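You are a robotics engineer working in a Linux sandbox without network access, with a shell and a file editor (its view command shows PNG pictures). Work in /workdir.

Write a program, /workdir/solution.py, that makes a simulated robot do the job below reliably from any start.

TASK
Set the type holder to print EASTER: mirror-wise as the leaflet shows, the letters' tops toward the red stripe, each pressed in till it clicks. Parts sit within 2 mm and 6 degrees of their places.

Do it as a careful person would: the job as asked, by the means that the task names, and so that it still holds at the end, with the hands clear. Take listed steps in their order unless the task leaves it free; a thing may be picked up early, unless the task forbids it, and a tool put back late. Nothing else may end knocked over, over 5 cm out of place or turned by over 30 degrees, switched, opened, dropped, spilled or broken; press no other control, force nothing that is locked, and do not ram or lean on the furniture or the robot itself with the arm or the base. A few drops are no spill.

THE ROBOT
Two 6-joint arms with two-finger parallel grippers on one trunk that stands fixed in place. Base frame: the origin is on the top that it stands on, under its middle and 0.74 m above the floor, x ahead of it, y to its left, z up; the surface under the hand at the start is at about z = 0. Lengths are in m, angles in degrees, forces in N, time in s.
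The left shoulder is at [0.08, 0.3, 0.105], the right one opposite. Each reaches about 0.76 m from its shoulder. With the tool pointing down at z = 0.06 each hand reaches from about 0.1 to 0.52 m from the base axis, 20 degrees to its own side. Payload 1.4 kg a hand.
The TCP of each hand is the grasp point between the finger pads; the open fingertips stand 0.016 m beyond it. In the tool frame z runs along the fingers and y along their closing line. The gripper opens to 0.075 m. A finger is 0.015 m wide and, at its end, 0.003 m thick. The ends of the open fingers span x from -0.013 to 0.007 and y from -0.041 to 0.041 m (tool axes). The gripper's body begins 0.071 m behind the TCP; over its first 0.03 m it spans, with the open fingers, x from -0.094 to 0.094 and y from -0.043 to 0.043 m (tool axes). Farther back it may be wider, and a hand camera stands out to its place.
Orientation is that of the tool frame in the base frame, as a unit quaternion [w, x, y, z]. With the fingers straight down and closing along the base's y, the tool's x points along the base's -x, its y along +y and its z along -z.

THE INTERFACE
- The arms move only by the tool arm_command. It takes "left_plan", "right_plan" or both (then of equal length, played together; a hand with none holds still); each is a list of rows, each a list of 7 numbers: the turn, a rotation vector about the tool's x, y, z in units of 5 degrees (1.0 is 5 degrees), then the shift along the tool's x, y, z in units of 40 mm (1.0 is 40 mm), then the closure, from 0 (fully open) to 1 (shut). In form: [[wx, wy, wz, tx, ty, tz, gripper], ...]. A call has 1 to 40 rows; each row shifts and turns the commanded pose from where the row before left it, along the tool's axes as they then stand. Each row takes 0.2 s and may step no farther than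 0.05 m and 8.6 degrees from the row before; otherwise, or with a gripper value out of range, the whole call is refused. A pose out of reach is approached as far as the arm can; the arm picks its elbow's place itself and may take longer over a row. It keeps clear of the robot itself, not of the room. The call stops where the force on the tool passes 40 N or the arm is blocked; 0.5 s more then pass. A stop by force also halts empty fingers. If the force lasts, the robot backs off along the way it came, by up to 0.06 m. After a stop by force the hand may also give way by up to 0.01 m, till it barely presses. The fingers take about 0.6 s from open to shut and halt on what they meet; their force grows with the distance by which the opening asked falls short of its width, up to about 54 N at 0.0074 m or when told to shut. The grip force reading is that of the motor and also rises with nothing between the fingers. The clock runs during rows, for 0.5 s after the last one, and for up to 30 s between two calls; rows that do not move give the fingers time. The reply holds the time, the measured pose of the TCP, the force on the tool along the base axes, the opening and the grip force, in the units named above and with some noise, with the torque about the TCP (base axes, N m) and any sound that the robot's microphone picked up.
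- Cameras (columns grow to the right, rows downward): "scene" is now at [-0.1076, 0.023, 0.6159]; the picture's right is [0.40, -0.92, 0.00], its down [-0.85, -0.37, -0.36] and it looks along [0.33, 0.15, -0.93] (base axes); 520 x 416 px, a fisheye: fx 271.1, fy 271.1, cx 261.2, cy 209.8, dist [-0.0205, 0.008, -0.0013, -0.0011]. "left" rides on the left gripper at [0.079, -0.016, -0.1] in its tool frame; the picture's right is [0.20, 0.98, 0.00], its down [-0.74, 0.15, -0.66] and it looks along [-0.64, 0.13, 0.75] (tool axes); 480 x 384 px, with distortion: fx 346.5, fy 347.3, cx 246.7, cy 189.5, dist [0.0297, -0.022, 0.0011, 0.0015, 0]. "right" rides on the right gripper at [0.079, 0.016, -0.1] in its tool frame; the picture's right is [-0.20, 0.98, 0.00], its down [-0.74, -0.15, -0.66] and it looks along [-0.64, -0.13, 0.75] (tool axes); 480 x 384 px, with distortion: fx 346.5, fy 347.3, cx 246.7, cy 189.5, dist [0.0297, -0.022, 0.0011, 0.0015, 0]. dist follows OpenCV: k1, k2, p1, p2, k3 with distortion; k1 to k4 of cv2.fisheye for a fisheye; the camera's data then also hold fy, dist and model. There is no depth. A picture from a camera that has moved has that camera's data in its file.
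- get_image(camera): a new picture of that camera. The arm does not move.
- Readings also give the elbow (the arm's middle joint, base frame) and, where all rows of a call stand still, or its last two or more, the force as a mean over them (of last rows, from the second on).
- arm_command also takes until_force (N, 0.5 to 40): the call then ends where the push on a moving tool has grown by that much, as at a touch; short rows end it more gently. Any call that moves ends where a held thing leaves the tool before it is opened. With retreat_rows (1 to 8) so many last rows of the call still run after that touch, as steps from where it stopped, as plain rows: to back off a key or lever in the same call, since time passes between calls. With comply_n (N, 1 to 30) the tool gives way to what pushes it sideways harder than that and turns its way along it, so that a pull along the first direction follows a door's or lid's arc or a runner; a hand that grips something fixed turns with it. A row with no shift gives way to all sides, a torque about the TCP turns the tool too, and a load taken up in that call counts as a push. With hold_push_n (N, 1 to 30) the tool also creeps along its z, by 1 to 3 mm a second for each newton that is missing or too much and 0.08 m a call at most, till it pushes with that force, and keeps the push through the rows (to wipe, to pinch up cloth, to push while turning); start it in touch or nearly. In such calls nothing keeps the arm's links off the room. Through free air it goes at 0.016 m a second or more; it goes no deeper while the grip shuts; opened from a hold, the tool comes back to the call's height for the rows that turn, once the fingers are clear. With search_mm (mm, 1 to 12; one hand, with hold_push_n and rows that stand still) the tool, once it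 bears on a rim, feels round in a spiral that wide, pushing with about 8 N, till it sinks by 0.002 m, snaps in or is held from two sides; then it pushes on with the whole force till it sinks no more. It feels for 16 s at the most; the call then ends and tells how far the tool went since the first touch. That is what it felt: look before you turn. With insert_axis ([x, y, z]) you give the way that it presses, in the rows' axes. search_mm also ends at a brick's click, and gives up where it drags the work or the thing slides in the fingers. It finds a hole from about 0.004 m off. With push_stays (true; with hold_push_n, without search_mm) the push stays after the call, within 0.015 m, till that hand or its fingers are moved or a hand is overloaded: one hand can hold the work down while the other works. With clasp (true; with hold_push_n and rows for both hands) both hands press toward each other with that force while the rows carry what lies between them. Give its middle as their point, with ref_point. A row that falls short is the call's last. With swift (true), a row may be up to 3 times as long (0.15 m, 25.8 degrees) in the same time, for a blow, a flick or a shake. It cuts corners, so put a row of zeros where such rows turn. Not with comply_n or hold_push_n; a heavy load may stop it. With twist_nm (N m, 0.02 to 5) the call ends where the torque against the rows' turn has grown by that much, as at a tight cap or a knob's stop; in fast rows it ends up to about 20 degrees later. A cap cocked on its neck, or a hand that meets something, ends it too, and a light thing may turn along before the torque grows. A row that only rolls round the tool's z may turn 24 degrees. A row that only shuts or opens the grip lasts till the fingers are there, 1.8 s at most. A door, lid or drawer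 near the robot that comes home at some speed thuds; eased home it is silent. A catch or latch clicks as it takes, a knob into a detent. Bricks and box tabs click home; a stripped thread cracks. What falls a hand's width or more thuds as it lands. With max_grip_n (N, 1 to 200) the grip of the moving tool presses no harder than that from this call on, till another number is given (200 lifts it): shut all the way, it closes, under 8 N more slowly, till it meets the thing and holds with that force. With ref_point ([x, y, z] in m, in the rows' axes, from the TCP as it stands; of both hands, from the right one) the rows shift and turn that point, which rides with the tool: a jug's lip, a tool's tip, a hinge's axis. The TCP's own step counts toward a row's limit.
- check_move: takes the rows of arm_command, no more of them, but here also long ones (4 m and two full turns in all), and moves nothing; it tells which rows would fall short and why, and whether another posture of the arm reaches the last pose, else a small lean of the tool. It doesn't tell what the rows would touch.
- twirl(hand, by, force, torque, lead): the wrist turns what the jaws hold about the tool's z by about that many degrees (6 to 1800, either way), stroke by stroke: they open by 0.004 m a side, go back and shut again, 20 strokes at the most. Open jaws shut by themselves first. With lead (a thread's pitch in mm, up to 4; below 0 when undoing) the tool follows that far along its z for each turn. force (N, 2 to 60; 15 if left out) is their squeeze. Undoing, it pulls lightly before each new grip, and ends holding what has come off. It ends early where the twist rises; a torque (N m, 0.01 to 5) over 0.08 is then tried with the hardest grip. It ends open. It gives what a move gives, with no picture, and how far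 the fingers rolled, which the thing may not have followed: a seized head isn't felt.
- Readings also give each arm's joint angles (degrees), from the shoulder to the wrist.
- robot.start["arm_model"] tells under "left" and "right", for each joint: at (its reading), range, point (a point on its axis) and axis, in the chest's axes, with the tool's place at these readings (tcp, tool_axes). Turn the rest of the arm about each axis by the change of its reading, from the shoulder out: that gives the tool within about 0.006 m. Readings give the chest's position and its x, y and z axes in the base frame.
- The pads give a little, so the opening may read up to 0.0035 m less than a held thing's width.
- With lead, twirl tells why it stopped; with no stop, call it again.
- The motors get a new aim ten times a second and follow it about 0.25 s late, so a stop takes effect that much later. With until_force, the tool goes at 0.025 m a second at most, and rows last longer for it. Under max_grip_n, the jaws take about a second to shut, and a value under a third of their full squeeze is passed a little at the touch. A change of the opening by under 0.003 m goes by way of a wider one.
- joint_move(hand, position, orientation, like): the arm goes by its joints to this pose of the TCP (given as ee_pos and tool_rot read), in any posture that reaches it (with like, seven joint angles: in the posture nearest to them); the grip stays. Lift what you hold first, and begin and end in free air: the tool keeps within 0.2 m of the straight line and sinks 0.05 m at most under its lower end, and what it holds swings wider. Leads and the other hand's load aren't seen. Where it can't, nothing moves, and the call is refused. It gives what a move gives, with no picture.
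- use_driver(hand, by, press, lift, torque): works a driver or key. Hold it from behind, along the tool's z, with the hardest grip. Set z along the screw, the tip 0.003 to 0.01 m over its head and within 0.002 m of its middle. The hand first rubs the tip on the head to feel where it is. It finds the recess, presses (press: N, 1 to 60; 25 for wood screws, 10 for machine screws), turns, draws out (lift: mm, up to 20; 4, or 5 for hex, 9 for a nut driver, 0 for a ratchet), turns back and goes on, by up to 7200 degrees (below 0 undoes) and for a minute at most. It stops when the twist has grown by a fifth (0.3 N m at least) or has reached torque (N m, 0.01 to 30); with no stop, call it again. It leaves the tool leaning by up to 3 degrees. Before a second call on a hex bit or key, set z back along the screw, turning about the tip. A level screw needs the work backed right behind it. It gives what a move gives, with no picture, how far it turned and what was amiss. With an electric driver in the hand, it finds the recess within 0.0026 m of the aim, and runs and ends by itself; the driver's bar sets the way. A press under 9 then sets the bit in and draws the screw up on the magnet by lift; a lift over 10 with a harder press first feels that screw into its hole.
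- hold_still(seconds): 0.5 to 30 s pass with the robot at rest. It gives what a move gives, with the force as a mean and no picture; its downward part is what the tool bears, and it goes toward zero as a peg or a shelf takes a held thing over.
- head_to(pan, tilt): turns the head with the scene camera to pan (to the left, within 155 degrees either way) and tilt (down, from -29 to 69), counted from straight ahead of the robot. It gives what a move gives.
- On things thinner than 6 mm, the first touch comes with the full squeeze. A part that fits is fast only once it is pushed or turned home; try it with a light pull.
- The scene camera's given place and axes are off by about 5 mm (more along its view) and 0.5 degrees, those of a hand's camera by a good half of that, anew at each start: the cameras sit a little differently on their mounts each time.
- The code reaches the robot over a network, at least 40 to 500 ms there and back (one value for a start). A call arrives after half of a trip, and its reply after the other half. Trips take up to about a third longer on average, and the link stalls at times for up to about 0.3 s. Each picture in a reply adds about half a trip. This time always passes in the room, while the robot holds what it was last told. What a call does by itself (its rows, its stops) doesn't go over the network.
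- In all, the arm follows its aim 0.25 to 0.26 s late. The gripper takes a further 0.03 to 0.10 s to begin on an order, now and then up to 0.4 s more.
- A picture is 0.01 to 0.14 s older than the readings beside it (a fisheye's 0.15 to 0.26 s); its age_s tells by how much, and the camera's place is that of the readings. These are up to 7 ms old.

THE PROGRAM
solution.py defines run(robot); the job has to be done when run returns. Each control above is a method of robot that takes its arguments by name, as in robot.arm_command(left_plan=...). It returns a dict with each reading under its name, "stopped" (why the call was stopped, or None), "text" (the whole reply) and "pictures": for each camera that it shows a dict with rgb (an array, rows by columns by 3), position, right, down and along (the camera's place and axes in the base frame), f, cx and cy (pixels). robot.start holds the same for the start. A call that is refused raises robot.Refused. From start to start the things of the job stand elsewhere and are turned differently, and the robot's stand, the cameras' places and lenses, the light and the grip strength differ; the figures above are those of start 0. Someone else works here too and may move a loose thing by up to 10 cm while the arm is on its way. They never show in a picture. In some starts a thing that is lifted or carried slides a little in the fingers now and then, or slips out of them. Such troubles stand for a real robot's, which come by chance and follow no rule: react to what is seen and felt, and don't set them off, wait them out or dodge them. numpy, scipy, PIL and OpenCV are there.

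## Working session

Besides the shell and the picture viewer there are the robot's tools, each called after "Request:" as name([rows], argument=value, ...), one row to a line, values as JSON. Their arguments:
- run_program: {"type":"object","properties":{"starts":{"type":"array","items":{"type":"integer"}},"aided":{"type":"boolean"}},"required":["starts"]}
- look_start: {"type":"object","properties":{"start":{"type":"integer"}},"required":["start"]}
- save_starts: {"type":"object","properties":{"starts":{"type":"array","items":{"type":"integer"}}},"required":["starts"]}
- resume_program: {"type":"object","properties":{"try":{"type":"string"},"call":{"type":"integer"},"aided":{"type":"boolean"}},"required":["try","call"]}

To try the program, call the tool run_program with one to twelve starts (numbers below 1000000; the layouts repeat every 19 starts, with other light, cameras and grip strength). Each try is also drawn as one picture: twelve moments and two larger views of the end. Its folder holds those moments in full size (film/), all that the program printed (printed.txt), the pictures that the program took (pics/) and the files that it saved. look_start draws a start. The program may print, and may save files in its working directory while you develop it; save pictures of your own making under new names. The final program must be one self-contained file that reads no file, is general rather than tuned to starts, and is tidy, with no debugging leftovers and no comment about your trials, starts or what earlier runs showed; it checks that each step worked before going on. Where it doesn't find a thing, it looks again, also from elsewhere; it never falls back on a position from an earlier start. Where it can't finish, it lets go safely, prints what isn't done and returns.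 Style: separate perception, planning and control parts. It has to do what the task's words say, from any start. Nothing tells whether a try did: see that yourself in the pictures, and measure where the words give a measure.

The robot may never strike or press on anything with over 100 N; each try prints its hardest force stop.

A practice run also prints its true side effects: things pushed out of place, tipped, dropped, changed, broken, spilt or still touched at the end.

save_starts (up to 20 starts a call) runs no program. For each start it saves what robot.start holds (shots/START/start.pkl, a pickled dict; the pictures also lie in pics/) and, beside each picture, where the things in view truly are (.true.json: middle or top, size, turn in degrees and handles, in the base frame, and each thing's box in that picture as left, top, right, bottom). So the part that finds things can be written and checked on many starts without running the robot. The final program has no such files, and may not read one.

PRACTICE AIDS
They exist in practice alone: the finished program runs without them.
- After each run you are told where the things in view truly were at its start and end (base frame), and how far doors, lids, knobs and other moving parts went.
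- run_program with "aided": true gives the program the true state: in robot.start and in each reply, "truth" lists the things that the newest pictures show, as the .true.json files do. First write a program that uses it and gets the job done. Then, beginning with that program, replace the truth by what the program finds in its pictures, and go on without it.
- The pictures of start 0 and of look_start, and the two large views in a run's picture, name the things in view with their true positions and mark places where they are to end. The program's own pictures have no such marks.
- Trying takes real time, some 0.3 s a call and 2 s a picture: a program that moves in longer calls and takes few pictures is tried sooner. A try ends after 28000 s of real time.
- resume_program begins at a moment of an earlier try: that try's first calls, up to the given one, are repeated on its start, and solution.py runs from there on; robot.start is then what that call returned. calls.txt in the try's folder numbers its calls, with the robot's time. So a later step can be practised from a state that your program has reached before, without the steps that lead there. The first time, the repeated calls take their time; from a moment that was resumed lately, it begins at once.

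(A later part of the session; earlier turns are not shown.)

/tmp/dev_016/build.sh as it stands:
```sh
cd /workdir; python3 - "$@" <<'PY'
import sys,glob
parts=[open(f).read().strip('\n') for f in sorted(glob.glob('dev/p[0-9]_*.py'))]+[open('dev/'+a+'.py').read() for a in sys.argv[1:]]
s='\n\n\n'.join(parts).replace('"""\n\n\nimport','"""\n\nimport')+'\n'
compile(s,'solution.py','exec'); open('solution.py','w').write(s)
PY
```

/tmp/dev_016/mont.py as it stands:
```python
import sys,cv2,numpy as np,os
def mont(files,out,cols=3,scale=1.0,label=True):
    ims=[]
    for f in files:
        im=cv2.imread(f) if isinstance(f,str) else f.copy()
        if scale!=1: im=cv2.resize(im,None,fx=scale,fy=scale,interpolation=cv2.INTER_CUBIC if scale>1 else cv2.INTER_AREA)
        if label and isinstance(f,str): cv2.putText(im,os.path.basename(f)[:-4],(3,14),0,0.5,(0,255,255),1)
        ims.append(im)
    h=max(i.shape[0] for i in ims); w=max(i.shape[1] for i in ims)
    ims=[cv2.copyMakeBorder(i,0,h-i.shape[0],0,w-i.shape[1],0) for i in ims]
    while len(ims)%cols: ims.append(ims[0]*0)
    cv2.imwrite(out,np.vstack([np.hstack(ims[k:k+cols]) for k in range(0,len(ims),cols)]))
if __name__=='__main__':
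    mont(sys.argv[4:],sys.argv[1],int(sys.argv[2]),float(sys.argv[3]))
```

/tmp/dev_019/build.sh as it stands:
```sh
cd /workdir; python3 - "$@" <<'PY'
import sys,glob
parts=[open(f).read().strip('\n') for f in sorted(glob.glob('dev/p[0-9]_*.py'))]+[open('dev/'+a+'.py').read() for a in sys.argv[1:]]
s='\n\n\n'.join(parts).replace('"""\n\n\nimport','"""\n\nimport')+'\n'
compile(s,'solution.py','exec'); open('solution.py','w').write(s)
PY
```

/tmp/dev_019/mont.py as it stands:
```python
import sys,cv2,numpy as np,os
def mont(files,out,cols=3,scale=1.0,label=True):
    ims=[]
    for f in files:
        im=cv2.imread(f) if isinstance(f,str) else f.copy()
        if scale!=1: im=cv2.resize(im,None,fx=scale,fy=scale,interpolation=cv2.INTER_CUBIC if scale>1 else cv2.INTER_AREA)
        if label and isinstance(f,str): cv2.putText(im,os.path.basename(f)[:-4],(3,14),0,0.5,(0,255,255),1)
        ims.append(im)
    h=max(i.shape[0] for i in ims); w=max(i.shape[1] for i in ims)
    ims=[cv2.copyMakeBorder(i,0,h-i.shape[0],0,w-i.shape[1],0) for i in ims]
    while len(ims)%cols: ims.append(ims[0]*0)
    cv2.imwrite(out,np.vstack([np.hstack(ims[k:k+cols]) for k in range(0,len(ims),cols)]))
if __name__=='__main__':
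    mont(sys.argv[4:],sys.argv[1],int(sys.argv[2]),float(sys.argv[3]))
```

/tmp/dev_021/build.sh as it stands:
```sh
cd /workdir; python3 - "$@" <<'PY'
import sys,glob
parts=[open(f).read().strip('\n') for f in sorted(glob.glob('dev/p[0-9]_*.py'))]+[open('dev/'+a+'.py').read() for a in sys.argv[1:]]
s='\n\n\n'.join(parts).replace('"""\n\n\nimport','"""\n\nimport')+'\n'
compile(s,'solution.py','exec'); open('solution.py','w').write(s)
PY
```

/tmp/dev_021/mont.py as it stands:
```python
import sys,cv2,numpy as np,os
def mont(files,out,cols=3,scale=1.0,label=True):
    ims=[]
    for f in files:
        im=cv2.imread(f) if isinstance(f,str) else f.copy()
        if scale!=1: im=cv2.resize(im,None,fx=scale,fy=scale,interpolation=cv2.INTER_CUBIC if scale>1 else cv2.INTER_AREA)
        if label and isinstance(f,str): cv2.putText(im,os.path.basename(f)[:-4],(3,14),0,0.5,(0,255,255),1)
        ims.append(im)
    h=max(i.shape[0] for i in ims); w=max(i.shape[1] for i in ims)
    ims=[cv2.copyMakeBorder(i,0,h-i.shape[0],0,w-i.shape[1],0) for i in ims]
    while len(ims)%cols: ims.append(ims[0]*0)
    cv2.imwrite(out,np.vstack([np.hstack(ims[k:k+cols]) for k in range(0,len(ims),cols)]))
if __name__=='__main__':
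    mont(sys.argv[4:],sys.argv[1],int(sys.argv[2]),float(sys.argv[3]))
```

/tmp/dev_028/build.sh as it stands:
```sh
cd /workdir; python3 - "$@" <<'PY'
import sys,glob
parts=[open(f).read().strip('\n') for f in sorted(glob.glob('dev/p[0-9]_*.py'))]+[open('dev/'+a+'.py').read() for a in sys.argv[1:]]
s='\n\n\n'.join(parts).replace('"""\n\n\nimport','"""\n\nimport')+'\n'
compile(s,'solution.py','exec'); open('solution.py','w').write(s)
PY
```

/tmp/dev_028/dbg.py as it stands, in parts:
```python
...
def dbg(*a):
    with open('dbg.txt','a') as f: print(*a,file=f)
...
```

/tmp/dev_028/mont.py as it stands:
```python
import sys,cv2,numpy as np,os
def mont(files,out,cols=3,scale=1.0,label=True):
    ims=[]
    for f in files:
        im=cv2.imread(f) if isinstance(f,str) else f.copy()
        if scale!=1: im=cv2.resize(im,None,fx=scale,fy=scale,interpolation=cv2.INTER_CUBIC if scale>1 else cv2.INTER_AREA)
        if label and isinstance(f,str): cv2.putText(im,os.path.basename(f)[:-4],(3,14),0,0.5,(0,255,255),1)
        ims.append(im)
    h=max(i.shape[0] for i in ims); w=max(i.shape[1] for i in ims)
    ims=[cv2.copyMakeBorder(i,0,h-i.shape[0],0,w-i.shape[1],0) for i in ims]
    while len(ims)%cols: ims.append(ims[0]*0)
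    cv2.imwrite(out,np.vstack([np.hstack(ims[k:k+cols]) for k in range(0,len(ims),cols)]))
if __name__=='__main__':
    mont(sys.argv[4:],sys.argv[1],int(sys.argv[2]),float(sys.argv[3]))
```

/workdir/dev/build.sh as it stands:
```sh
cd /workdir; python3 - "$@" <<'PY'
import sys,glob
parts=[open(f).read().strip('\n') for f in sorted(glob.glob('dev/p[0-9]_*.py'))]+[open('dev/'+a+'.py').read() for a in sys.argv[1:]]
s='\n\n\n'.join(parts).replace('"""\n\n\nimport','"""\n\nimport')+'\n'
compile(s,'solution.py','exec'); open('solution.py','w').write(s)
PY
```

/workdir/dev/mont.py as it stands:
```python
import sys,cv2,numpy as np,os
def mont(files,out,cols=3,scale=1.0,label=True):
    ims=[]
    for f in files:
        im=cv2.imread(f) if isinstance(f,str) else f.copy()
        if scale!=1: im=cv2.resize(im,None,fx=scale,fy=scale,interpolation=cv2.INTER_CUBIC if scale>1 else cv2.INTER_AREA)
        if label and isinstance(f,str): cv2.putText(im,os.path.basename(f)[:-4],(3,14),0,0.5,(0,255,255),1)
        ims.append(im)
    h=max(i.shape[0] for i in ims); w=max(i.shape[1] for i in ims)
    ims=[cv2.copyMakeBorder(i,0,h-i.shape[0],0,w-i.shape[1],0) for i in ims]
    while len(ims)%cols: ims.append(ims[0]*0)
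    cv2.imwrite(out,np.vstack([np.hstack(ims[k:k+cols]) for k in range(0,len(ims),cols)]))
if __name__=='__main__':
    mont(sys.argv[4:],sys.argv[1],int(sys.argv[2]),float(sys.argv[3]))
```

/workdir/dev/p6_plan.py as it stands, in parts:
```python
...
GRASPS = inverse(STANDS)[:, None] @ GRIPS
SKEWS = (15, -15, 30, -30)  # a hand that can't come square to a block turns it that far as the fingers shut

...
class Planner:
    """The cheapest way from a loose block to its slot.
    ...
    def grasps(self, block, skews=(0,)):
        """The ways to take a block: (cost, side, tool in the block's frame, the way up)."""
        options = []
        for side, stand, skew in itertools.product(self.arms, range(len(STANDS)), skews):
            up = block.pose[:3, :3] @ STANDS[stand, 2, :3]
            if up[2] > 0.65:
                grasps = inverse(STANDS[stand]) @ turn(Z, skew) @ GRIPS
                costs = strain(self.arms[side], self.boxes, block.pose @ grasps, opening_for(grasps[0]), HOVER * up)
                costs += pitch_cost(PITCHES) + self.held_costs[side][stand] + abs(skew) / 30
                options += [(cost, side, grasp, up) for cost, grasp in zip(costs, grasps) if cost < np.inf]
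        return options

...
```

```bash
cd /workdir; cut -c1-170 runs/034_start95011/dbg.txt | grep -v "^    #\|check:\|tips\|learn\|holder 0\|holder 1" | awk '/False$/ && /travel/ {n++; next} {if(n) print "   ("n" refused)"; n=0; print}' | head -120
```

```text
  survey [ -90.6  219.6 -174.8] True True T(38,-94) Y(295,-390) E(342,71) P(200,-325) R(187,-8)
  FIND T 
  CALIBRATE 
   travel right (221,-178,85 y-45 p0) True [ 0.5 -0.1  0.2 -0.4 -1.2  0.8]
   travel right (221,-201,85 y90 p0) True [ 0.2  0.2 -0.1 -0.5 -0.   1.2]
   travel right (217,-142,85 y165 p0) True [ 0.1 -0.1  0.1 -0.7 -0.7  0.5]
   travel right (223,-175,85 y30 p0) True [ 0.1  0.1 -0.6  1.8 -0.9 -0.1]
   travel right (39,-94,85 y-15 p0) True [-0.4 -0.   0.5 -1.1  1.6 -1. ]
   #21 seen T?1.68[-109.6  -19.3 -136.3   34.7  -89.     9.6]
   settled 1 0.81 False [ 35.3 -90.2   8.7] face [1.  0.2 0.2] y [ 0.2 -1.   0.2]
   travel right (90,-132,85 y150 p-15) True [-0.4  0.3 -0.   1.9 -0.  -0.6]
   #24 seen T+2.36[-121.7  -13.1 -118.4   30.3  -85.8   10.6]
  PICK T 3
   travel right (176,-438,120 y-50 p0) True [-0.3  0.2  0.1  3.2  0.5  1.9]
  CALIBRATE 
   travel left (232,-156,85 y-120 p-30) True [-0.1 -0.  -0.1 -0.3 -0.3 -2.2]
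   travel left (200,-193,85 y-30 p-30) True [ 0.3  0.2  0.1  1.  -0.5  2. ]
   travel left (206,-173,85 y45 p15) True [ 0.2 -0.3  0.6  2.6  0.2  0.7]
   travel left (250,-165,85 y180 p15) True [ 0.7 -0.5 -0.6 -0.4 -2.   4.3]
   (13 refused)
   travel left (176,438,120 y50 p0) True [ 0.1  0.1  0.4 -1.8 -2.5 -0.8]
   (39 refused)
   travel right (30,-96,55 y88 p-38) True [-0.1  0.1  0.   1.4 -1.4 -1.7]
   #216 follow T None
PRINT Setback with the T: the T is not where it was
   travel right (176,-438,120 y-50 p0) True [ 0.3 -0.1 -0.1  1.7 -2.4 -0.9]
  survey [ -90.7  219.6 -174.8] True True T(92,-47) Y(295,-390) E(342,71) P(200,-325) R(187,-8)
  FIND T 
   travel right (115,-53,85 y165 p-15) True [ 0.3  0.2  0.1  0.9  0.1 -0.8]
   #223 seen T+2.15[-122.5  -11.6 -115.8   87.   -41.    13.4]
  PICK T 3
   travel right (176,-438,120 y-50 p0) True [-0.1 -0.2 -0.6 -1.2  2.9  0.8]
   travel left (98,-38,57 y-167 p-45) True [-0.2  0.6 -0.2 -1.4 -1.2 -2.5]
   #228 follow T ('1.42', np.True_) [ 0.4 -0.4  0.2  1.9  3.9 -1.9]
   #230 follow T ('1.48', np.True_) [ 0.6 -0.5  0.1 -0.2  0.  -0.2]
   #232 follow T None
   #234 follow T None
  DELIVER 3
   #237 follow T ('1.49', np.True_) [-0.2 -0.9  0.4 -0.1 -0.9  0.2]
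   travel left (107,162,61 y15 p31) True [-0.1 -0.1 -0.2  0.1 -0.7  0.2]
  PUT_DOWN  
   #241 follow T ('1.49', np.True_) [ 0.9  5.2  0.  -1.4  0.3 -1.1]
   #241 seen
  FIND T 
   travel left (105,160,85 y0 p0) True [-0.   0.   0.3 -0.7 -0.6  0.8]
   #248 seen T+2.20[ -0.6  -1.   14.8 108.3 161.9  19.8]
  PICK T 3
   travel left (176,438,120 y50 p0) True [-0.  -0.4 -0.1  0.4  1.3  0.8]
   (14 refused)
   travel left (109,158,67 y-75 p15) True [-0.2 -0.4  0.1  0.2 -0.3 -3.3]
   #309 follow T ('1.50', np.True_) [-0.8  0.  -0.4 -2.5 -0.4  0.5]
   #311 follow T ('1.49', np.True_) [-0.8 -0.8  0.4  0.1 -0.6 -0.6]
  DELIVER 3
   #314 follow T ('1.46', np.True_) [-0.7 -0.2  0.3  0.4 -0.1 -0.1]
   travel left (262,-36,68 y60 p16) True [ 0.3 -0.2  0.3  2.7  1.1 -2.5]
  PUT_DOWN  
   #317 follow T ('1.38', np.True_) [-0.5  0.4 -0.1 -0.2  0.1  0.9]
   #317 seen
  FIND T 
   travel left (264,-35,85 y45 p0) True [ 0.9  0.1 -0.1 -1.1 -1.1 -3.4]
   #324 seen T+2.16[ -1.   -1.2 149.8 258.8 -38.3  20.3] R+2.38[  0.   -1.3 102.5 193.6  -5.7  20.7]
  PICK T 3
   travel left (176,438,120 y50 p0) True [-0.4 -0.1  0.5 -0.9 -2.9 -1.2]
   travel right (259,-38,68 y-30 p0) True [-0.4  0.1  0.1  1.4  0.6 -2.2]
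   #329 follow T ('1.50', np.True_) [-0.6  0.5  0.1  0.6 -0.2  0.7]
   #331 follow T ('1.47', np.True_) [ 0.3  0.2 -0.8 -1.2  1.4 -0.2]
  DELIVER 3
   #334 follow T ('1.43', np.True_) [-0.4  0.3  0.2  0.5 -1.2  0.8]
   travel right (220,-160,80 y89 p0) True [ 0.2 -0.2  0.2 -1.  -1.  -3.6]
  SEAT  3 
   #338 follow T ('1.34', np.True_) [-0.2  0.8 -0.   0.3 -0.2  0.7]
   block [ 7.   6.9 -0.6 -0.2  0.3 34.4] load [ 1.5  0.  14. ] face 1.00
   steer True
   block [ 7.3  7.3 -0.5 -1.9 -0.2 16.1] load [ 1.5  0.  14. ] face 1.00
   block [ 7.3  7.2 -0.2 -1.3  0.5 15. ] load [ 1.5  0.  14. ] face 1.00
   steer True
  SLIDE_IN [ 1. -1.]
   block [ 7.4  7.3 -0.3 -1.   0.5  9. ] load [ 1.5  0.  14. ] face 1.00
   corner [-3.  -2.4  6.1]
   block [ 7.9  8.  -0.2  0.9 -0.6  9. ] load [ 1.5  0.  14. ] face 1.00
   corner [-1.3 -1.5  5.8]
   block [ 8.4  8.7 -0.2  1.7 -1.5  4.1] load [ 1.5  0.  14. ] face 1.00
   corner [-0.7 -0.7  0.7]
  PRESS_HOME
PRINT filled {0, 1, 2, 3}
cpu 38.029994255
```

View /workdir/runs/034_start95011/film.png

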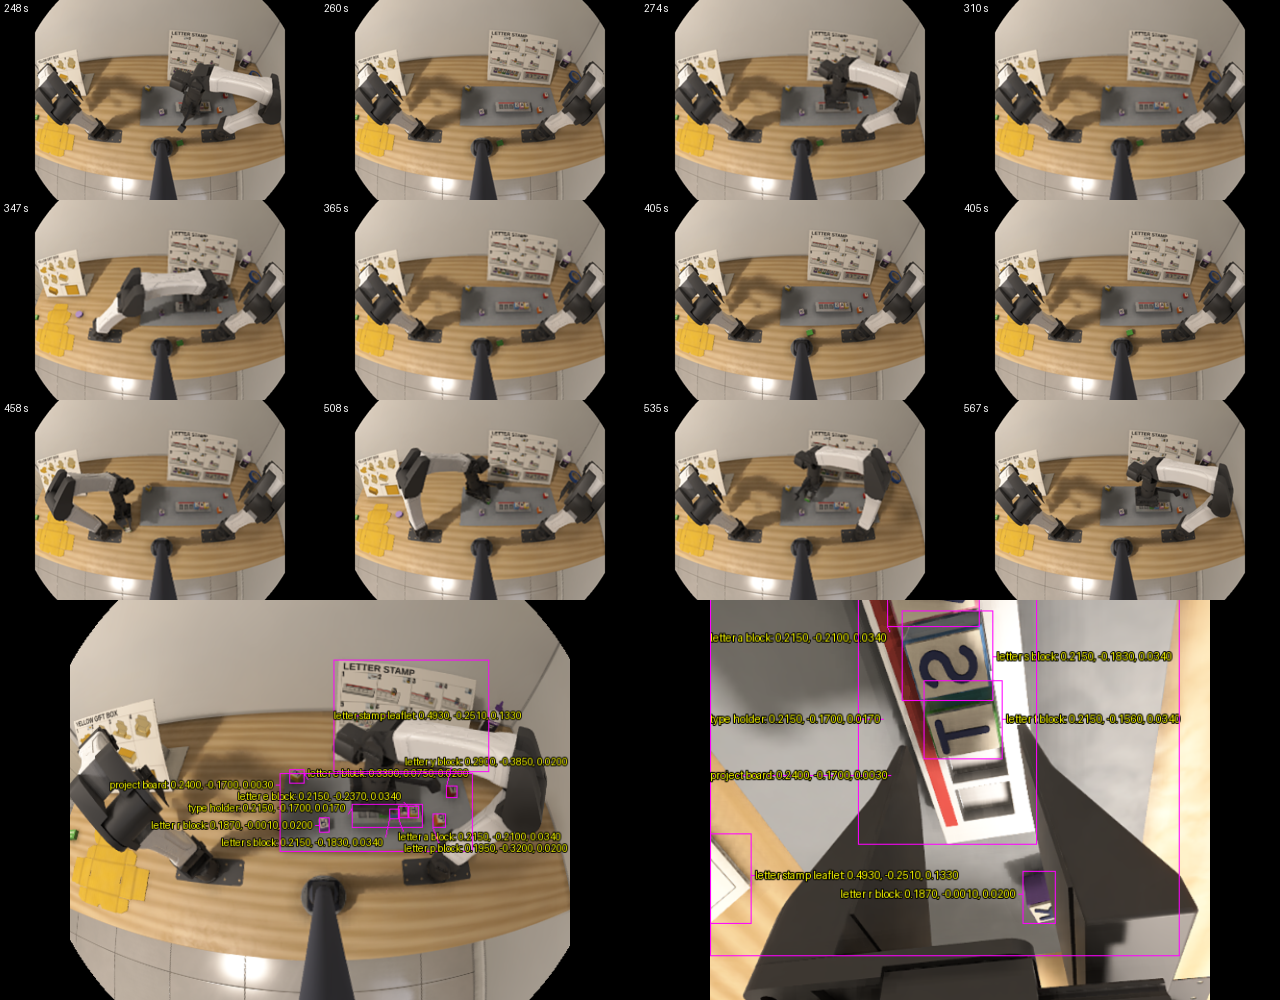

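```bash
cd /workdir; grep -n -B6 -A6 "#216 follow" runs/034_start95011/dbg.txt | cut -c1-200; ls runs/034_start95011/pics/*.png | tail -32 | xargs -n1 basename | tr '\n' ' '; ls runs/034_start95011/film; grep -n "" runs/034_start95011/calls.txt | sed -n 345,362p | cut -c1-160
```

```text
285-   check: left hand would fall short: row 29, 30 (row 29: the arm would meet the robot's body; short by 0.009 m and 1.0 degrees; no clear posture reaches the last pose from here)
286-   check: left hand would fall short: row 29, 30 (row 29: the arm would meet the robot's body; short by 0.011 m and 2.0 degrees; no clear posture reaches the last pose from here)
287-   check: left hand would fall short: row 28, 29 (row 28: the arm would meet the robot's body; short by 0.01 m and 1.0 degrees; no clear posture reaches the last pose from here)
288-   travel left (32,-86,59 y-2 p7) False
289-    #215 397s r 28  (31,-98,56 y88 p-37) F [0.5, 0.6, 0.3] gap 46.9 
290-   travel right (30,-96,55 y88 p-38) True [-0.1  0.1  0.   1.4 -1.4 -1.7]
291:   #216 follow T None
292-PRINT Setback with the T: the T is not where it was
293-    #218 405s r 28  (173,-438,121 y-50 p0) F [-0.4, 0.2, 0.9] gap 75.3 
294-   travel right (176,-438,120 y-50 p0) True [ 0.3 -0.1 -0.1  1.7 -2.4 -0.9]
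295-   #219 holder 0.90 310 True
296-  survey [ -90.7  219.6 -174.8] True True T(92,-47) Y(295,-390) E(342,71) P(200,-325) R(187,-8)
297-  FIND T 
196_right.png 199_right.png 203_left.png 206_left.png 209_left.png 213_left.png 216_left.png 396_right.png 399_scene.png 400_scene.png 403_right.png 409_left.png 411_left.png 413_left.png 415_left.png 418_left.png 422_left.png 430_left.png 492_left.png 494_left.png 497_left.png 500_left.png 508_left.png 513_right.png 515_right.png 518_right.png 523_right.png 525_right.png 527_right.png 529_right.png 531_right.png 533_right.png 00_248s.png
01_260s.png
02_274s.png
03_310s.png
04_347s.png
05_365s.png
06_405s.png
07_405s.png
08_458s.png
09_508s.png
10_535s.png
11_567s.png
345:345 388.0 s check_move
346:346 388.3 s check_move
347:347 388.5 s check_move
348:348 388.7 s check_move
349:349 388.9 s check_move
350:350 389.4 s check_move
351:351 389.6 s check_move
352:352 389.9 s check_move
353:353 390.1 s check_move
354:354 390.4 s check_move
355:355 397.4 s arm_command
356:356 397.6 s get_image
357:357 398.1 s check_move
358:358 404.6 s arm_command
359:359 404.8 s get_image
360:360 405.4 s get_image
361:361 407.2 s check_move
362:362 415.3 s arm_command
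```

```bash
cd /workdir; P=runs/034_start95011/pics; python3 dev/mont.py view/m.png 2 1.2 $P/199_right.png $P/396_right.png runs/034_start95011/film/05_365s.png $P/400_scene.png
```

```text
(no output)
```

View /workdir/view/m.png

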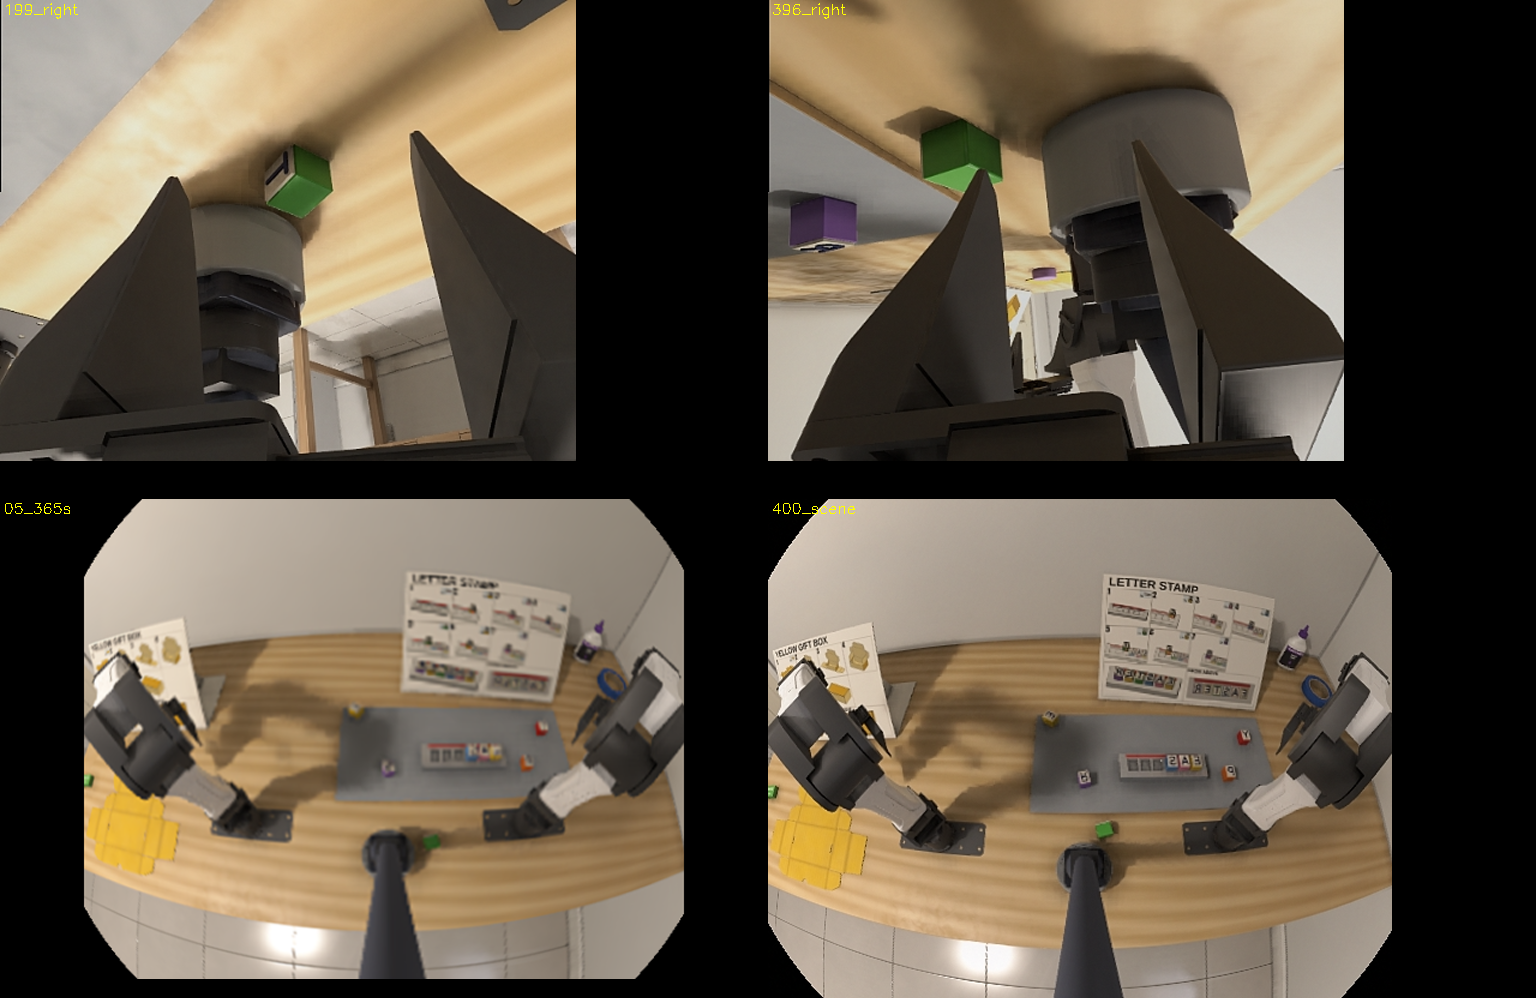

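```bash
cd /workdir; cat > dev/skewonly.py <<'EOF'
_g=Planner.grasps; _N=[0]
def _grasps(p,block,skews=None):
    if skews==(0,):
        _N[0]+=1; k=(30,-30) if _N[0]%2 else (15,-15); dbg('   SKEW',k); return _g(p,block,k)
    return _g(p,block,(0,))
Planner.grasps=_grasps
EOF
sh dev/build.sh dbg skewonly
```

```text
(no output)
```

Request:
run_program(starts=[300,301,302])

```text
start 300: the program ran to its end; ended at 649 s after 391 calls; force stops 0; side effects: none; picture: runs/035_start300/film.png
truly, at the start (base frame, m): letter e block middle [0.394, 0.152, 0.014], turned 144.0 degrees; letter s block middle [0.185, -0.174, 0.02], turned 68.0 degrees; letter t block middle [0.345, -0.2, 0.02], turned -19.0 degrees; letter e block middle [0.078, -0.15, 0.014], turned -26.0 degrees; letter r block middle [0.389, -0.126, 0.02], turned 170.0 degrees; letter y block middle [0.34, -0.385, 0.02], turned -90.0 degrees; letter p block middle [0.245, -0.32, 0.02], turned -90.0 degrees; project board middle [0.29, -0.17, 0.003], turned -90.0 degrees; type holder middle [0.265, -0.17, 0.017], turned -90.0 degrees; letter stamp leaflet middle [0.553, -0.072, 0.133], turned -88.0 degrees; egg-shaped soap middle [0.22, 0.49, 0.009], turned -170.0 degrees; glue bottle middle [0.63, -0.65, 0.088], turned -110.0 degrees
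truly, at the end (base frame, m): letter e block middle [0.265, -0.129, 0.034], turned -91.0 degrees; letter a block middle [0.264, -0.21, 0.034], turned -91.0 degrees; letter s block middle [0.264, -0.183, 0.034], turned 88.0 degrees; letter t block middle [0.265, -0.156, 0.034], turned -92.0 degrees; letter e block middle [0.263, -0.237, 0.034], turned -92.0 degrees; letter r block middle [0.266, -0.102, 0.034], turned -91.0 degrees; egg-shaped soap middle [0.22, 0.49, 0.009], turned -170.0 degrees; letter p block middle [0.245, -0.32, 0.02], turned -90.0 degrees; letter y block middle [0.34, -0.385, 0.02], turned -90.0 degrees; type holder middle [0.264, -0.17, 0.017], turned -91.0 degrees; project board middle [0.29, -0.17, 0.003], turned -90.0 degrees
Setback with the E: the fingers did not close on the E
Setback with the A: the fingers did not close on the A
Setback with the S: the fingers did not close on the S
Setback with the T: the fingers did not close on the T
Setback with the R: the fingers did not close on the R
Setback with the R: the fingers did not close on the R
EASTER is set: each letter clicked in and was seen in its slot.

start 301: the program ran to its end; ended at 746 s after 450 calls; force stops 0; side effects: none; picture: runs/035_start301/film.png
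truly, at the start (base frame, m): letter e block middle [0.352, 0.04, 0.02], turned -82.0 degrees; letter a block middle [0.349, -0.113, 0.02], turned -75.0 degrees; letter s block middle [0.353, -0.299, 0.02], turned 120.0 degrees; letter t block middle [0.382, -0.225, 0.02], turned 131.0 degrees; letter e block middle [0.207, -0.188, 0.02], turned -85.0 degrees; letter r block middle [0.205, 0.104, 0.014], turned 2.0 degrees; letter stamp leaflet middle [0.553, -0.227, 0.133], turned -85.0 degrees; project board middle [0.29, -0.22, 0.003], turned -90.0 degrees; letter y block middle [0.34, -0.435, 0.02], turned -90.0 degrees; type holder middle [0.265, -0.22, 0.017], turned -90.0 degrees; letter p block middle [0.245, -0.37, 0.02], turned -90.0 degrees
truly, at the end (base frame, m): letter e block middle [0.266, -0.18, 0.034], turned -90.0 degrees; letter a block middle [0.265, -0.261, 0.034], turned -89.0 degrees; letter s block middle [0.265, -0.234, 0.034], turned -90.0 degrees; letter t block middle [0.266, -0.207, 0.034], turned -89.0 degrees; letter e block middle [0.265, -0.288, 0.034], turned -90.0 degrees; letter r block middle [0.266, -0.153, 0.034], turned -91.0 degrees; egg-shaped soap middle [0.22, 0.44, 0.009], turned -170.0 degrees; letter p block middle [0.246, -0.37, 0.02], turned -90.0 degrees; letter y block middle [0.341, -0.435, 0.02], turned -90.0 degrees; type holder middle [0.266, -0.221, 0.017], turned -90.0 degrees; project board middle [0.291, -0.22, 0.003], turned -90.0 degrees; letter stamp leaflet middle [0.553, -0.227, 0.133], turned -85.0 degrees
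Setback with the E: the fingers did not close on the E
Setback with the A: the fingers did not close on the A
Setback with the S: the fingers did not close on the S
Setback with the S: the fingers did not close on the S
Setback with the T: the fingers did not close on the T
Setback with the E: the fingers did not close on the E
Setback with the E: the fingers did not close on the E
Setback with the R: the fingers did not close on the R
Setback with the R: the fingers did not close on the R
EASTER is set: each letter clicked in and was seen in its slot.

start 302: the program ran to its end; ended at 1343 s after 717 calls; force stops 0; side effects: none; picture: runs/035_start302/film.png
truly, at the start (base frame, m): letter e block middle [0.109, 0.061, 0.017], turned -116.0 degrees; letter a block middle [0.351, -0.244, 0.02], turned 148.0 degrees; letter s block middle [0.098, -0.041, 0.011], turned 164.0 degrees; letter t block middle [0.277, -0.123, 0.02], turned 31.0 degrees; letter e block middle [0.348, -0.071, 0.02], turned 96.0 degrees; letter r block middle [0.125, 0.009, 0.02], turned 119.0 degrees; letter y block middle [0.29, -0.335, 0.02], turned -90.0 degrees; letter stamp leaflet middle [0.493, -0.157, 0.133], turned -89.0 degrees; letter p block middle [0.195, -0.27, 0.02], turned -90.0 degrees; project board middle [0.24, -0.12, 0.003], turned -90.0 degrees; type holder middle [0.215, -0.12, 0.017], turned -90.0 degrees; egg-shaped soap middle [0.17, 0.54, 0.009], turned -170.0 degrees; glue bottle middle [0.58, -0.6, 0.088], turned -110.0 degrees; masking tape middle [0.47, -0.68, 0.013], turned 110.0 degrees
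truly, at the end (base frame, m): letter e block middle [0.216, -0.081, 0.034], turned -90.0 degrees; letter a block middle [0.217, -0.162, 0.034], turned -90.0 degrees; letter s block middle [0.217, -0.135, 0.034], turned 90.0 degrees; letter t block middle [0.217, -0.108, 0.034], turned -90.0 degrees; letter e block middle [0.217, -0.189, 0.034], turned -90.0 degrees; letter r block middle [0.216, -0.054, 0.034], turned -90.0 degrees; letter y block middle [0.29, -0.335, 0.02], turned -90.0 degrees; letter p block middle [0.195, -0.27, 0.02], turned -90.0 degrees; type holder middle [0.217, -0.121, 0.017], turned -90.0 degrees; project board middle [0.24, -0.12, 0.003], turned -90.0 degrees; masking tape middle [0.47, -0.68, 0.013], turned 110.0 degrees; letter stamp leaflet middle [0.493, -0.157, 0.133], turned -89.0 degrees; glue bottle middle [0.58, -0.6, 0.088], turned -110.0 degrees
Setback with the E: the fingers did not close on the E
Setback with the A: the fingers did not close on the A
Setback with the A: the fingers did not close on the A
Setback with the S: the fingers did not close on the S
Setback with the T: the fingers did not close on the T
Setback with the T: the fingers did not close on the T
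Setback with the T: the fingers did not close on the T
Setback with the T: the T slipped out of the fingers
Setback with the T: stopped in row 1 (right hand): the held thing left the tool; the commanded pose is now the measured one
Setback with the T: the fingers did not close on the T
Setback with the T: the fingers did not close on the T
Setback with the T: the fingers did not close on the T
Setback with the T: the fingers did not close on the T
Setback with the R: the fingers did not close on the R
Setback with the T: the fingers did not close on the T
EASTER is set: each letter clicked in and was seen in its slot.
```

```bash
cd /workdir; for s in 300 301 302; do echo == $s; awk '/SKEW/ {sk=$0} /DELIVER|did not close/ {if (prev1!="") print sk, "|", (/DELIVER/ ? "ok  " : "FAIL"), g3, g2, g1, "|", tr; prev1=""} /PICK/ {prev1="x"} /travel.*True/ {tr=$3" "$4" "$5} /^    #/ {match($0,/gap [0-9.]+/); g3=g2; g2=g1; g1=substr($0,RSTART+4,RLENGTH-4)}' runs/035_start$s/dbg.txt; done
```

```text
== 300
   SKEW (30, -30) | FAIL 47.2 31.3 47.1 | (71,-152,61 y34 p0)
   SKEW (15, -15) | ok   47.0 27.4 27.4 | (111,-112,60 y-12 p0)
   SKEW (30, -30) | FAIL 49.0 33.6 49.0 | (221,-402,69 y89 p0)
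   SKEW (15, -15) | ok   46.6 27.4 27.4 | (220,-397,69 y104 p15)
   SKEW (30, -30) | FAIL 49.0 33.9 49.9 | (178,-176,68 y98 p0)
   SKEW (15, -15) | ok   46.6 27.4 27.4 | (179,-176,68 y84 p0)
   SKEW (30, -30) | FAIL 49.0 33.6 49.8 | (338,-202,69 y131 p0)
   SKEW (15, -15) | ok   47.0 27.2 27.2 | (336,-201,69 y146 p7)
   SKEW (30, -30) | ok   47.0 21.0 21.0 | (387,155,66 y84 p0)
   SKEW (15, -15) | ok   47.0 27.0 27.0 | (298,-41,70 y135 p0)
   SKEW (30, -30) | FAIL 49.0 33.9 49.4 | (380,-129,70 y20 p-7)
   SKEW (15, -15) | ok   46.7 27.7 27.7 | (381,-128,70 y5 p-7)
   SKEW (30, -30) | FAIL 48.9 34.0 48.6 | (339,-121,69 y90 p0)
   SKEW (15, -15) | ok   46.8 27.3 27.3 | (338,-120,69 y45 p0)
== 301
   SKEW (30, -30) | FAIL 47.1 30.9 47.2 | (207,-189,68 y-24 p-8)
   SKEW (15, -15) | ok   43.4 20.9 20.9 | (207,-190,67 y19 p-8)
   SKEW (30, -30) | FAIL 49.1 33.7 49.7 | (349,-114,66 y135 p0)
   SKEW (15, -15) | ok   46.6 27.3 27.2 | (349,-115,66 y121 p0)
   SKEW (30, -30) | FAIL 49.0 33.8 49.6 | (352,-300,65 y90 p0)
   SKEW (15, -15) | ok   46.6 27.1 27.1 | (353,-300,65 y-46 p0)
   SKEW (30, -30) | FAIL 49.2 33.8 49.7 | (338,-281,66 y15 p0)
   SKEW (15, -15) | ok   46.6 27.4 27.4 | (338,-281,66 y-30 p0)
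   SKEW (30, -30) | FAIL 49.0 33.9 48.8 | (381,-226,65 y-80 p0)
   SKEW (15, -15) | ok   47.0 27.3 27.1 | (380,-227,65 y-65 p0)
   SKEW (30, -30) | FAIL 49.1 33.5 49.8 | (351,37,62 y67 p-7)
   SKEW (15, -15) | ok   46.5 27.0 27.0 | (353,37,62 y82 p-7)
   SKEW (30, -30) | FAIL 49.0 34.1 49.1 | (301,-81,67 y105 p0)
   SKEW (15, -15) | ok   46.9 30.5 30.2 | (301,-82,65 y150 p0)
   SKEW (30, -30) | FAIL 48.7 33.6 49.8 | (206,105,57 y152 p0)
   SKEW (15, -15) | ok   46.7 27.2 27.2 | (206,104,57 y167 p0)
   SKEW (30, -30) | FAIL 49.2 33.8 48.9 | (260,-82,67 y105 p0)
   SKEW (15, -15) | ok   46.8 27.2 27.2 | (261,-82,67 y120 p0)
== 302
   SKEW (30, -30) | FAIL 47.1 31.4 47.5 | (355,-67,69 y157 p0)
   SKEW (15, -15) | ok   47.2 30.4 30.4 | (353,-65,69 y111 p7)
   SKEW (30, -30) | FAIL 48.9 33.7 49.9 | (353,-242,67 y-1 p-15)
   SKEW (15, -15) | ok   46.4 27.6 27.4 | (354,-241,68 y-15 p-15)
   SKEW (30, -30) | FAIL 48.7 33.8 49.5 | (301,-200,68 y-45 p0)
   SKEW (15, -15) | ok   46.7 27.3 27.3 | (299,-200,67 y-60 p0)
   SKEW (30, -30) | FAIL 52.1 34.5 51.6 | (96,-42,59 y14 p-15)
   SKEW (15, -15) | ok   47.6 26.8 26.8 | (104,-41,59 y179 p-15)
   SKEW (30, -30) | ok   52.3 26.7 26.7 | (228,49,62 y-121 p-45)
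   SKEW (15, -15) | ok   46.9 27.2 27.2 | (225,46,69 y48 p0)
   SKEW (30, -30) | FAIL 49.7 34.0 48.8 | (280,-121,67 y1 p-15)
   SKEW (15, -15) | ok   47.0 27.0 27.0 | (277,-121,67 y16 p-23)
   SKEW (30, -30) | FAIL 48.9 33.8 48.8 | (299,-120,68 y106 p0)
   SKEW (15, -15) | ok   46.7 26.9 26.9 | (298,-120,68 y119 p7)
   SKEW (30, -30) | FAIL 49.0 34.2 49.4 | (303,-118,68 y75 p7)
   SKEW (30, -30) | ok   41.9 27.0 27.0 | (266,-96,63 y2 p-8)
   SKEW (15, -15) | ok   48.0 27.2 27.2 | (210,29,63 y30 p-38)
   SKEW (30, -30) | FAIL 48.8 33.7 48.9 | (228,78,71 y120 p0)
   SKEW (15, -15) | ok   46.5 27.3 27.3 | (230,77,71 y164 p-7)
   SKEW (30, -30) | FAIL 49.2 33.8 49.7 | (222,38,71 y135 p-7)
   SKEW (15, -15) | FAIL 46.8 30.7 46.8 | (221,43,70 y91 p7)
   SKEW (30, -30) | FAIL 48.8 33.3 49.9 | (219,40,69 y135 p0)
   SKEW (15, -15) | ok   42.7 21.3 21.3 | (102,66,66 y-11 p-14)
   SKEW (30, -30) | ok   47.2 21.1 21.0 | (181,120,72 y-164 p0)
   SKEW (15, -15) | ok   46.7 26.8 26.7 | (130,7,68 y-45 p15)
   SKEW (30, -30) | FAIL 49.1 34.0 49.7 | (183,79,71 y118 p0)
   SKEW (15, -15) | ok   46.6 27.1 27.1 | (185,80,70 y161 p0)
   SKEW (30, -30) | FAIL 49.0 33.9 49.7 | (220,41,70 y136 p0)
   SKEW (15, -15) | ok   46.6 27.1 27.1 | (221,41,70 y122 p0)
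```

```bash
cd /workdir/dev; sed -i 's/^SKEWS = (15, -15, 30, -30)  #/SKEWS = (15, -15)  #/; s/ + self.held_costs\[side\]\[stand\] + abs(skew) \/ 30/ + self.held_costs[side][stand]/' p6_plan.py; cd ..; sh dev/build.sh; awk 'length>120' solution.py; diff /tmp/solution_029.py solution.py; python3 -m pyflakes solution.py 2>&1 | head; grep -n "open(\|pickle\|truth\|dbg" solution.py; cp solution.py /tmp/solution_036.py; rm -rf /tmp/dev_036; cp -r dev /tmp/dev_036; sed -n 1,30p solution.py
```

```text
364a365,371
> def squared(pose, direction):
>     """A block's pose turned as little as it takes for one of its faces to look in a direction."""
>     normal = max(np.r_[pose[:3, :3].T, -pose[:3, :3].T], key=direction.dot)
>     axis = unit(np.cross(normal, direction))
>     return turn(axis, angle_about(axis, normal, direction), pose[:3, 3]) @ pose
> 
> 
367,369c374,375
<     tilt = np.cross(unit(pose[:3, :3] @ np.round(pose[2, :3])), Z)
<     angle = np.degrees(np.arcsin(np.linalg.norm(tilt)))
<     return turn(unit(tilt), angle, pose[:3, 3]) @ pose if angle < 7 else pose
---
>     flat = squared(pose, Z)
>     return flat if is_near(flat, pose, MM, 7) else pose
898c904
<     for rests in (RESTING, LEANING):
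---
>     for rests, rarity in ((RESTING, 0), (LEANING, 0.17)):
902c908
<                 block.quality += overlap(block.pose)
---
>                 block.quality += overlap(block.pose) - rarity
1154a1161
> SKEWS = (15, -15)  # a hand that can't come square to a block turns it that far as the fingers shut
1165a1173,1177
> def opening_for(grasp):
>     """How wide the fingers open to come down round a block; grasp is the tool's pose in the block's frame."""
>     return 2 * BLOCK_HALF @ np.abs(grasp[:3, 1]) + GRIP_SLACK
> 
> 
1251c1263
<     def grasps(self, block):
---
>     def grasps(self, block, skews=(0,)):
1254c1266
<         for side, stand in itertools.product(self.arms, range(len(STANDS))):
---
>         for side, stand, skew in itertools.product(self.arms, range(len(STANDS)), skews):
1257,1258c1269,1270
<                 opening = grip_width(inverse(GRASPS[stand, 0])) + GRIP_SLACK
<                 costs = strain(self.arms[side], self.boxes, block.pose @ GRASPS[stand], opening, HOVER * up)
---
>                 grasps = inverse(STANDS[stand]) @ turn(Z, skew) @ GRIPS
>                 costs = strain(self.arms[side], self.boxes, block.pose @ grasps, opening_for(grasps[0]), HOVER * up)
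1260c1272
<                 options += [(cost, side, grasp, up) for cost, grasp in zip(costs, GRASPS[stand]) if cost < np.inf]
---
>                 options += [(cost, side, grasp, up) for cost, grasp in zip(costs, grasps) if cost < np.inf]
1913,1914c1925,1926
<         grasps = self.planner(slot, block.place, block).grasps(block)
<         if not grasps:
---
>         planner = self.planner(slot, block.place, block)
>         if not planner.grasps(block):
1916,1920c1928,1933
<             grasps = self.planner(slot, block.place, block).grasps(block)
<         for side, grasp, up in self.chooser.ranked(grasps)[:24]:
<             opening, tool = grip_width(inverse(grasp)) + GRIP_SLACK, block.pose @ grasp
<             if self.lookout.use(side).travel(self.world, shift(HOVER * up) @ tool, opening, onward=tool):
<                 return grasp, up
---
>             planner = self.planner(slot, block.place, block)
>         for skews in ((0,), SKEWS):
>             for side, grasp, up in self.chooser.ranked(planner.grasps(block, skews))[:40]:
>                 tool = block.pose @ grasp
>                 if self.lookout.use(side).travel(self.world, shift(HOVER * up) @ tool, opening_for(grasp), onward=tool):
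>                     return grasp, up
1949c1962
<             hand.grip(width + GRIP_SLACK)
---
>             hand.grip(opening_for(grasp))
1952c1965
<         hand.load = Block(block.letter, inverse(hand.camera) @ block.pose, True, block.read)
---
>         hand.load = Block(block.letter, inverse(hand.camera) @ squared(block.pose, hand.tool[:3, 1]), True, block.read)
python3.13: No module named pyflakes
"""Sets a word in a type holder with two arms.

The scene camera finds the holder and the letter blocks roughly. Each hand learns its own errors
from a few looks at the holder, and measures a block by fitting its shape to the hand's picture.
A block that can't be seated as it lies is put down and taken anew. It goes into its slot corner
first, slides along the rim till the walls guide it, and is pressed till it clicks.

The parts, in this order: geometry, shapes, the state of the table, perception, the arms' errors,
planning, control.
"""

import functools
import itertools
import re
from dataclasses import dataclass, field

import cv2
import numpy as np
from scipy import ndimage
from scipy.optimize import least_squares
from scipy.spatial.transform import Rotation

# ======================================================================================
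# Geometry. Poses are 4 x 4 matrices or arrays of them; lengths are in m, angles in degrees.
# ======================================================================================

MM = 0.001
X, Y, Z = np.eye(3)
```

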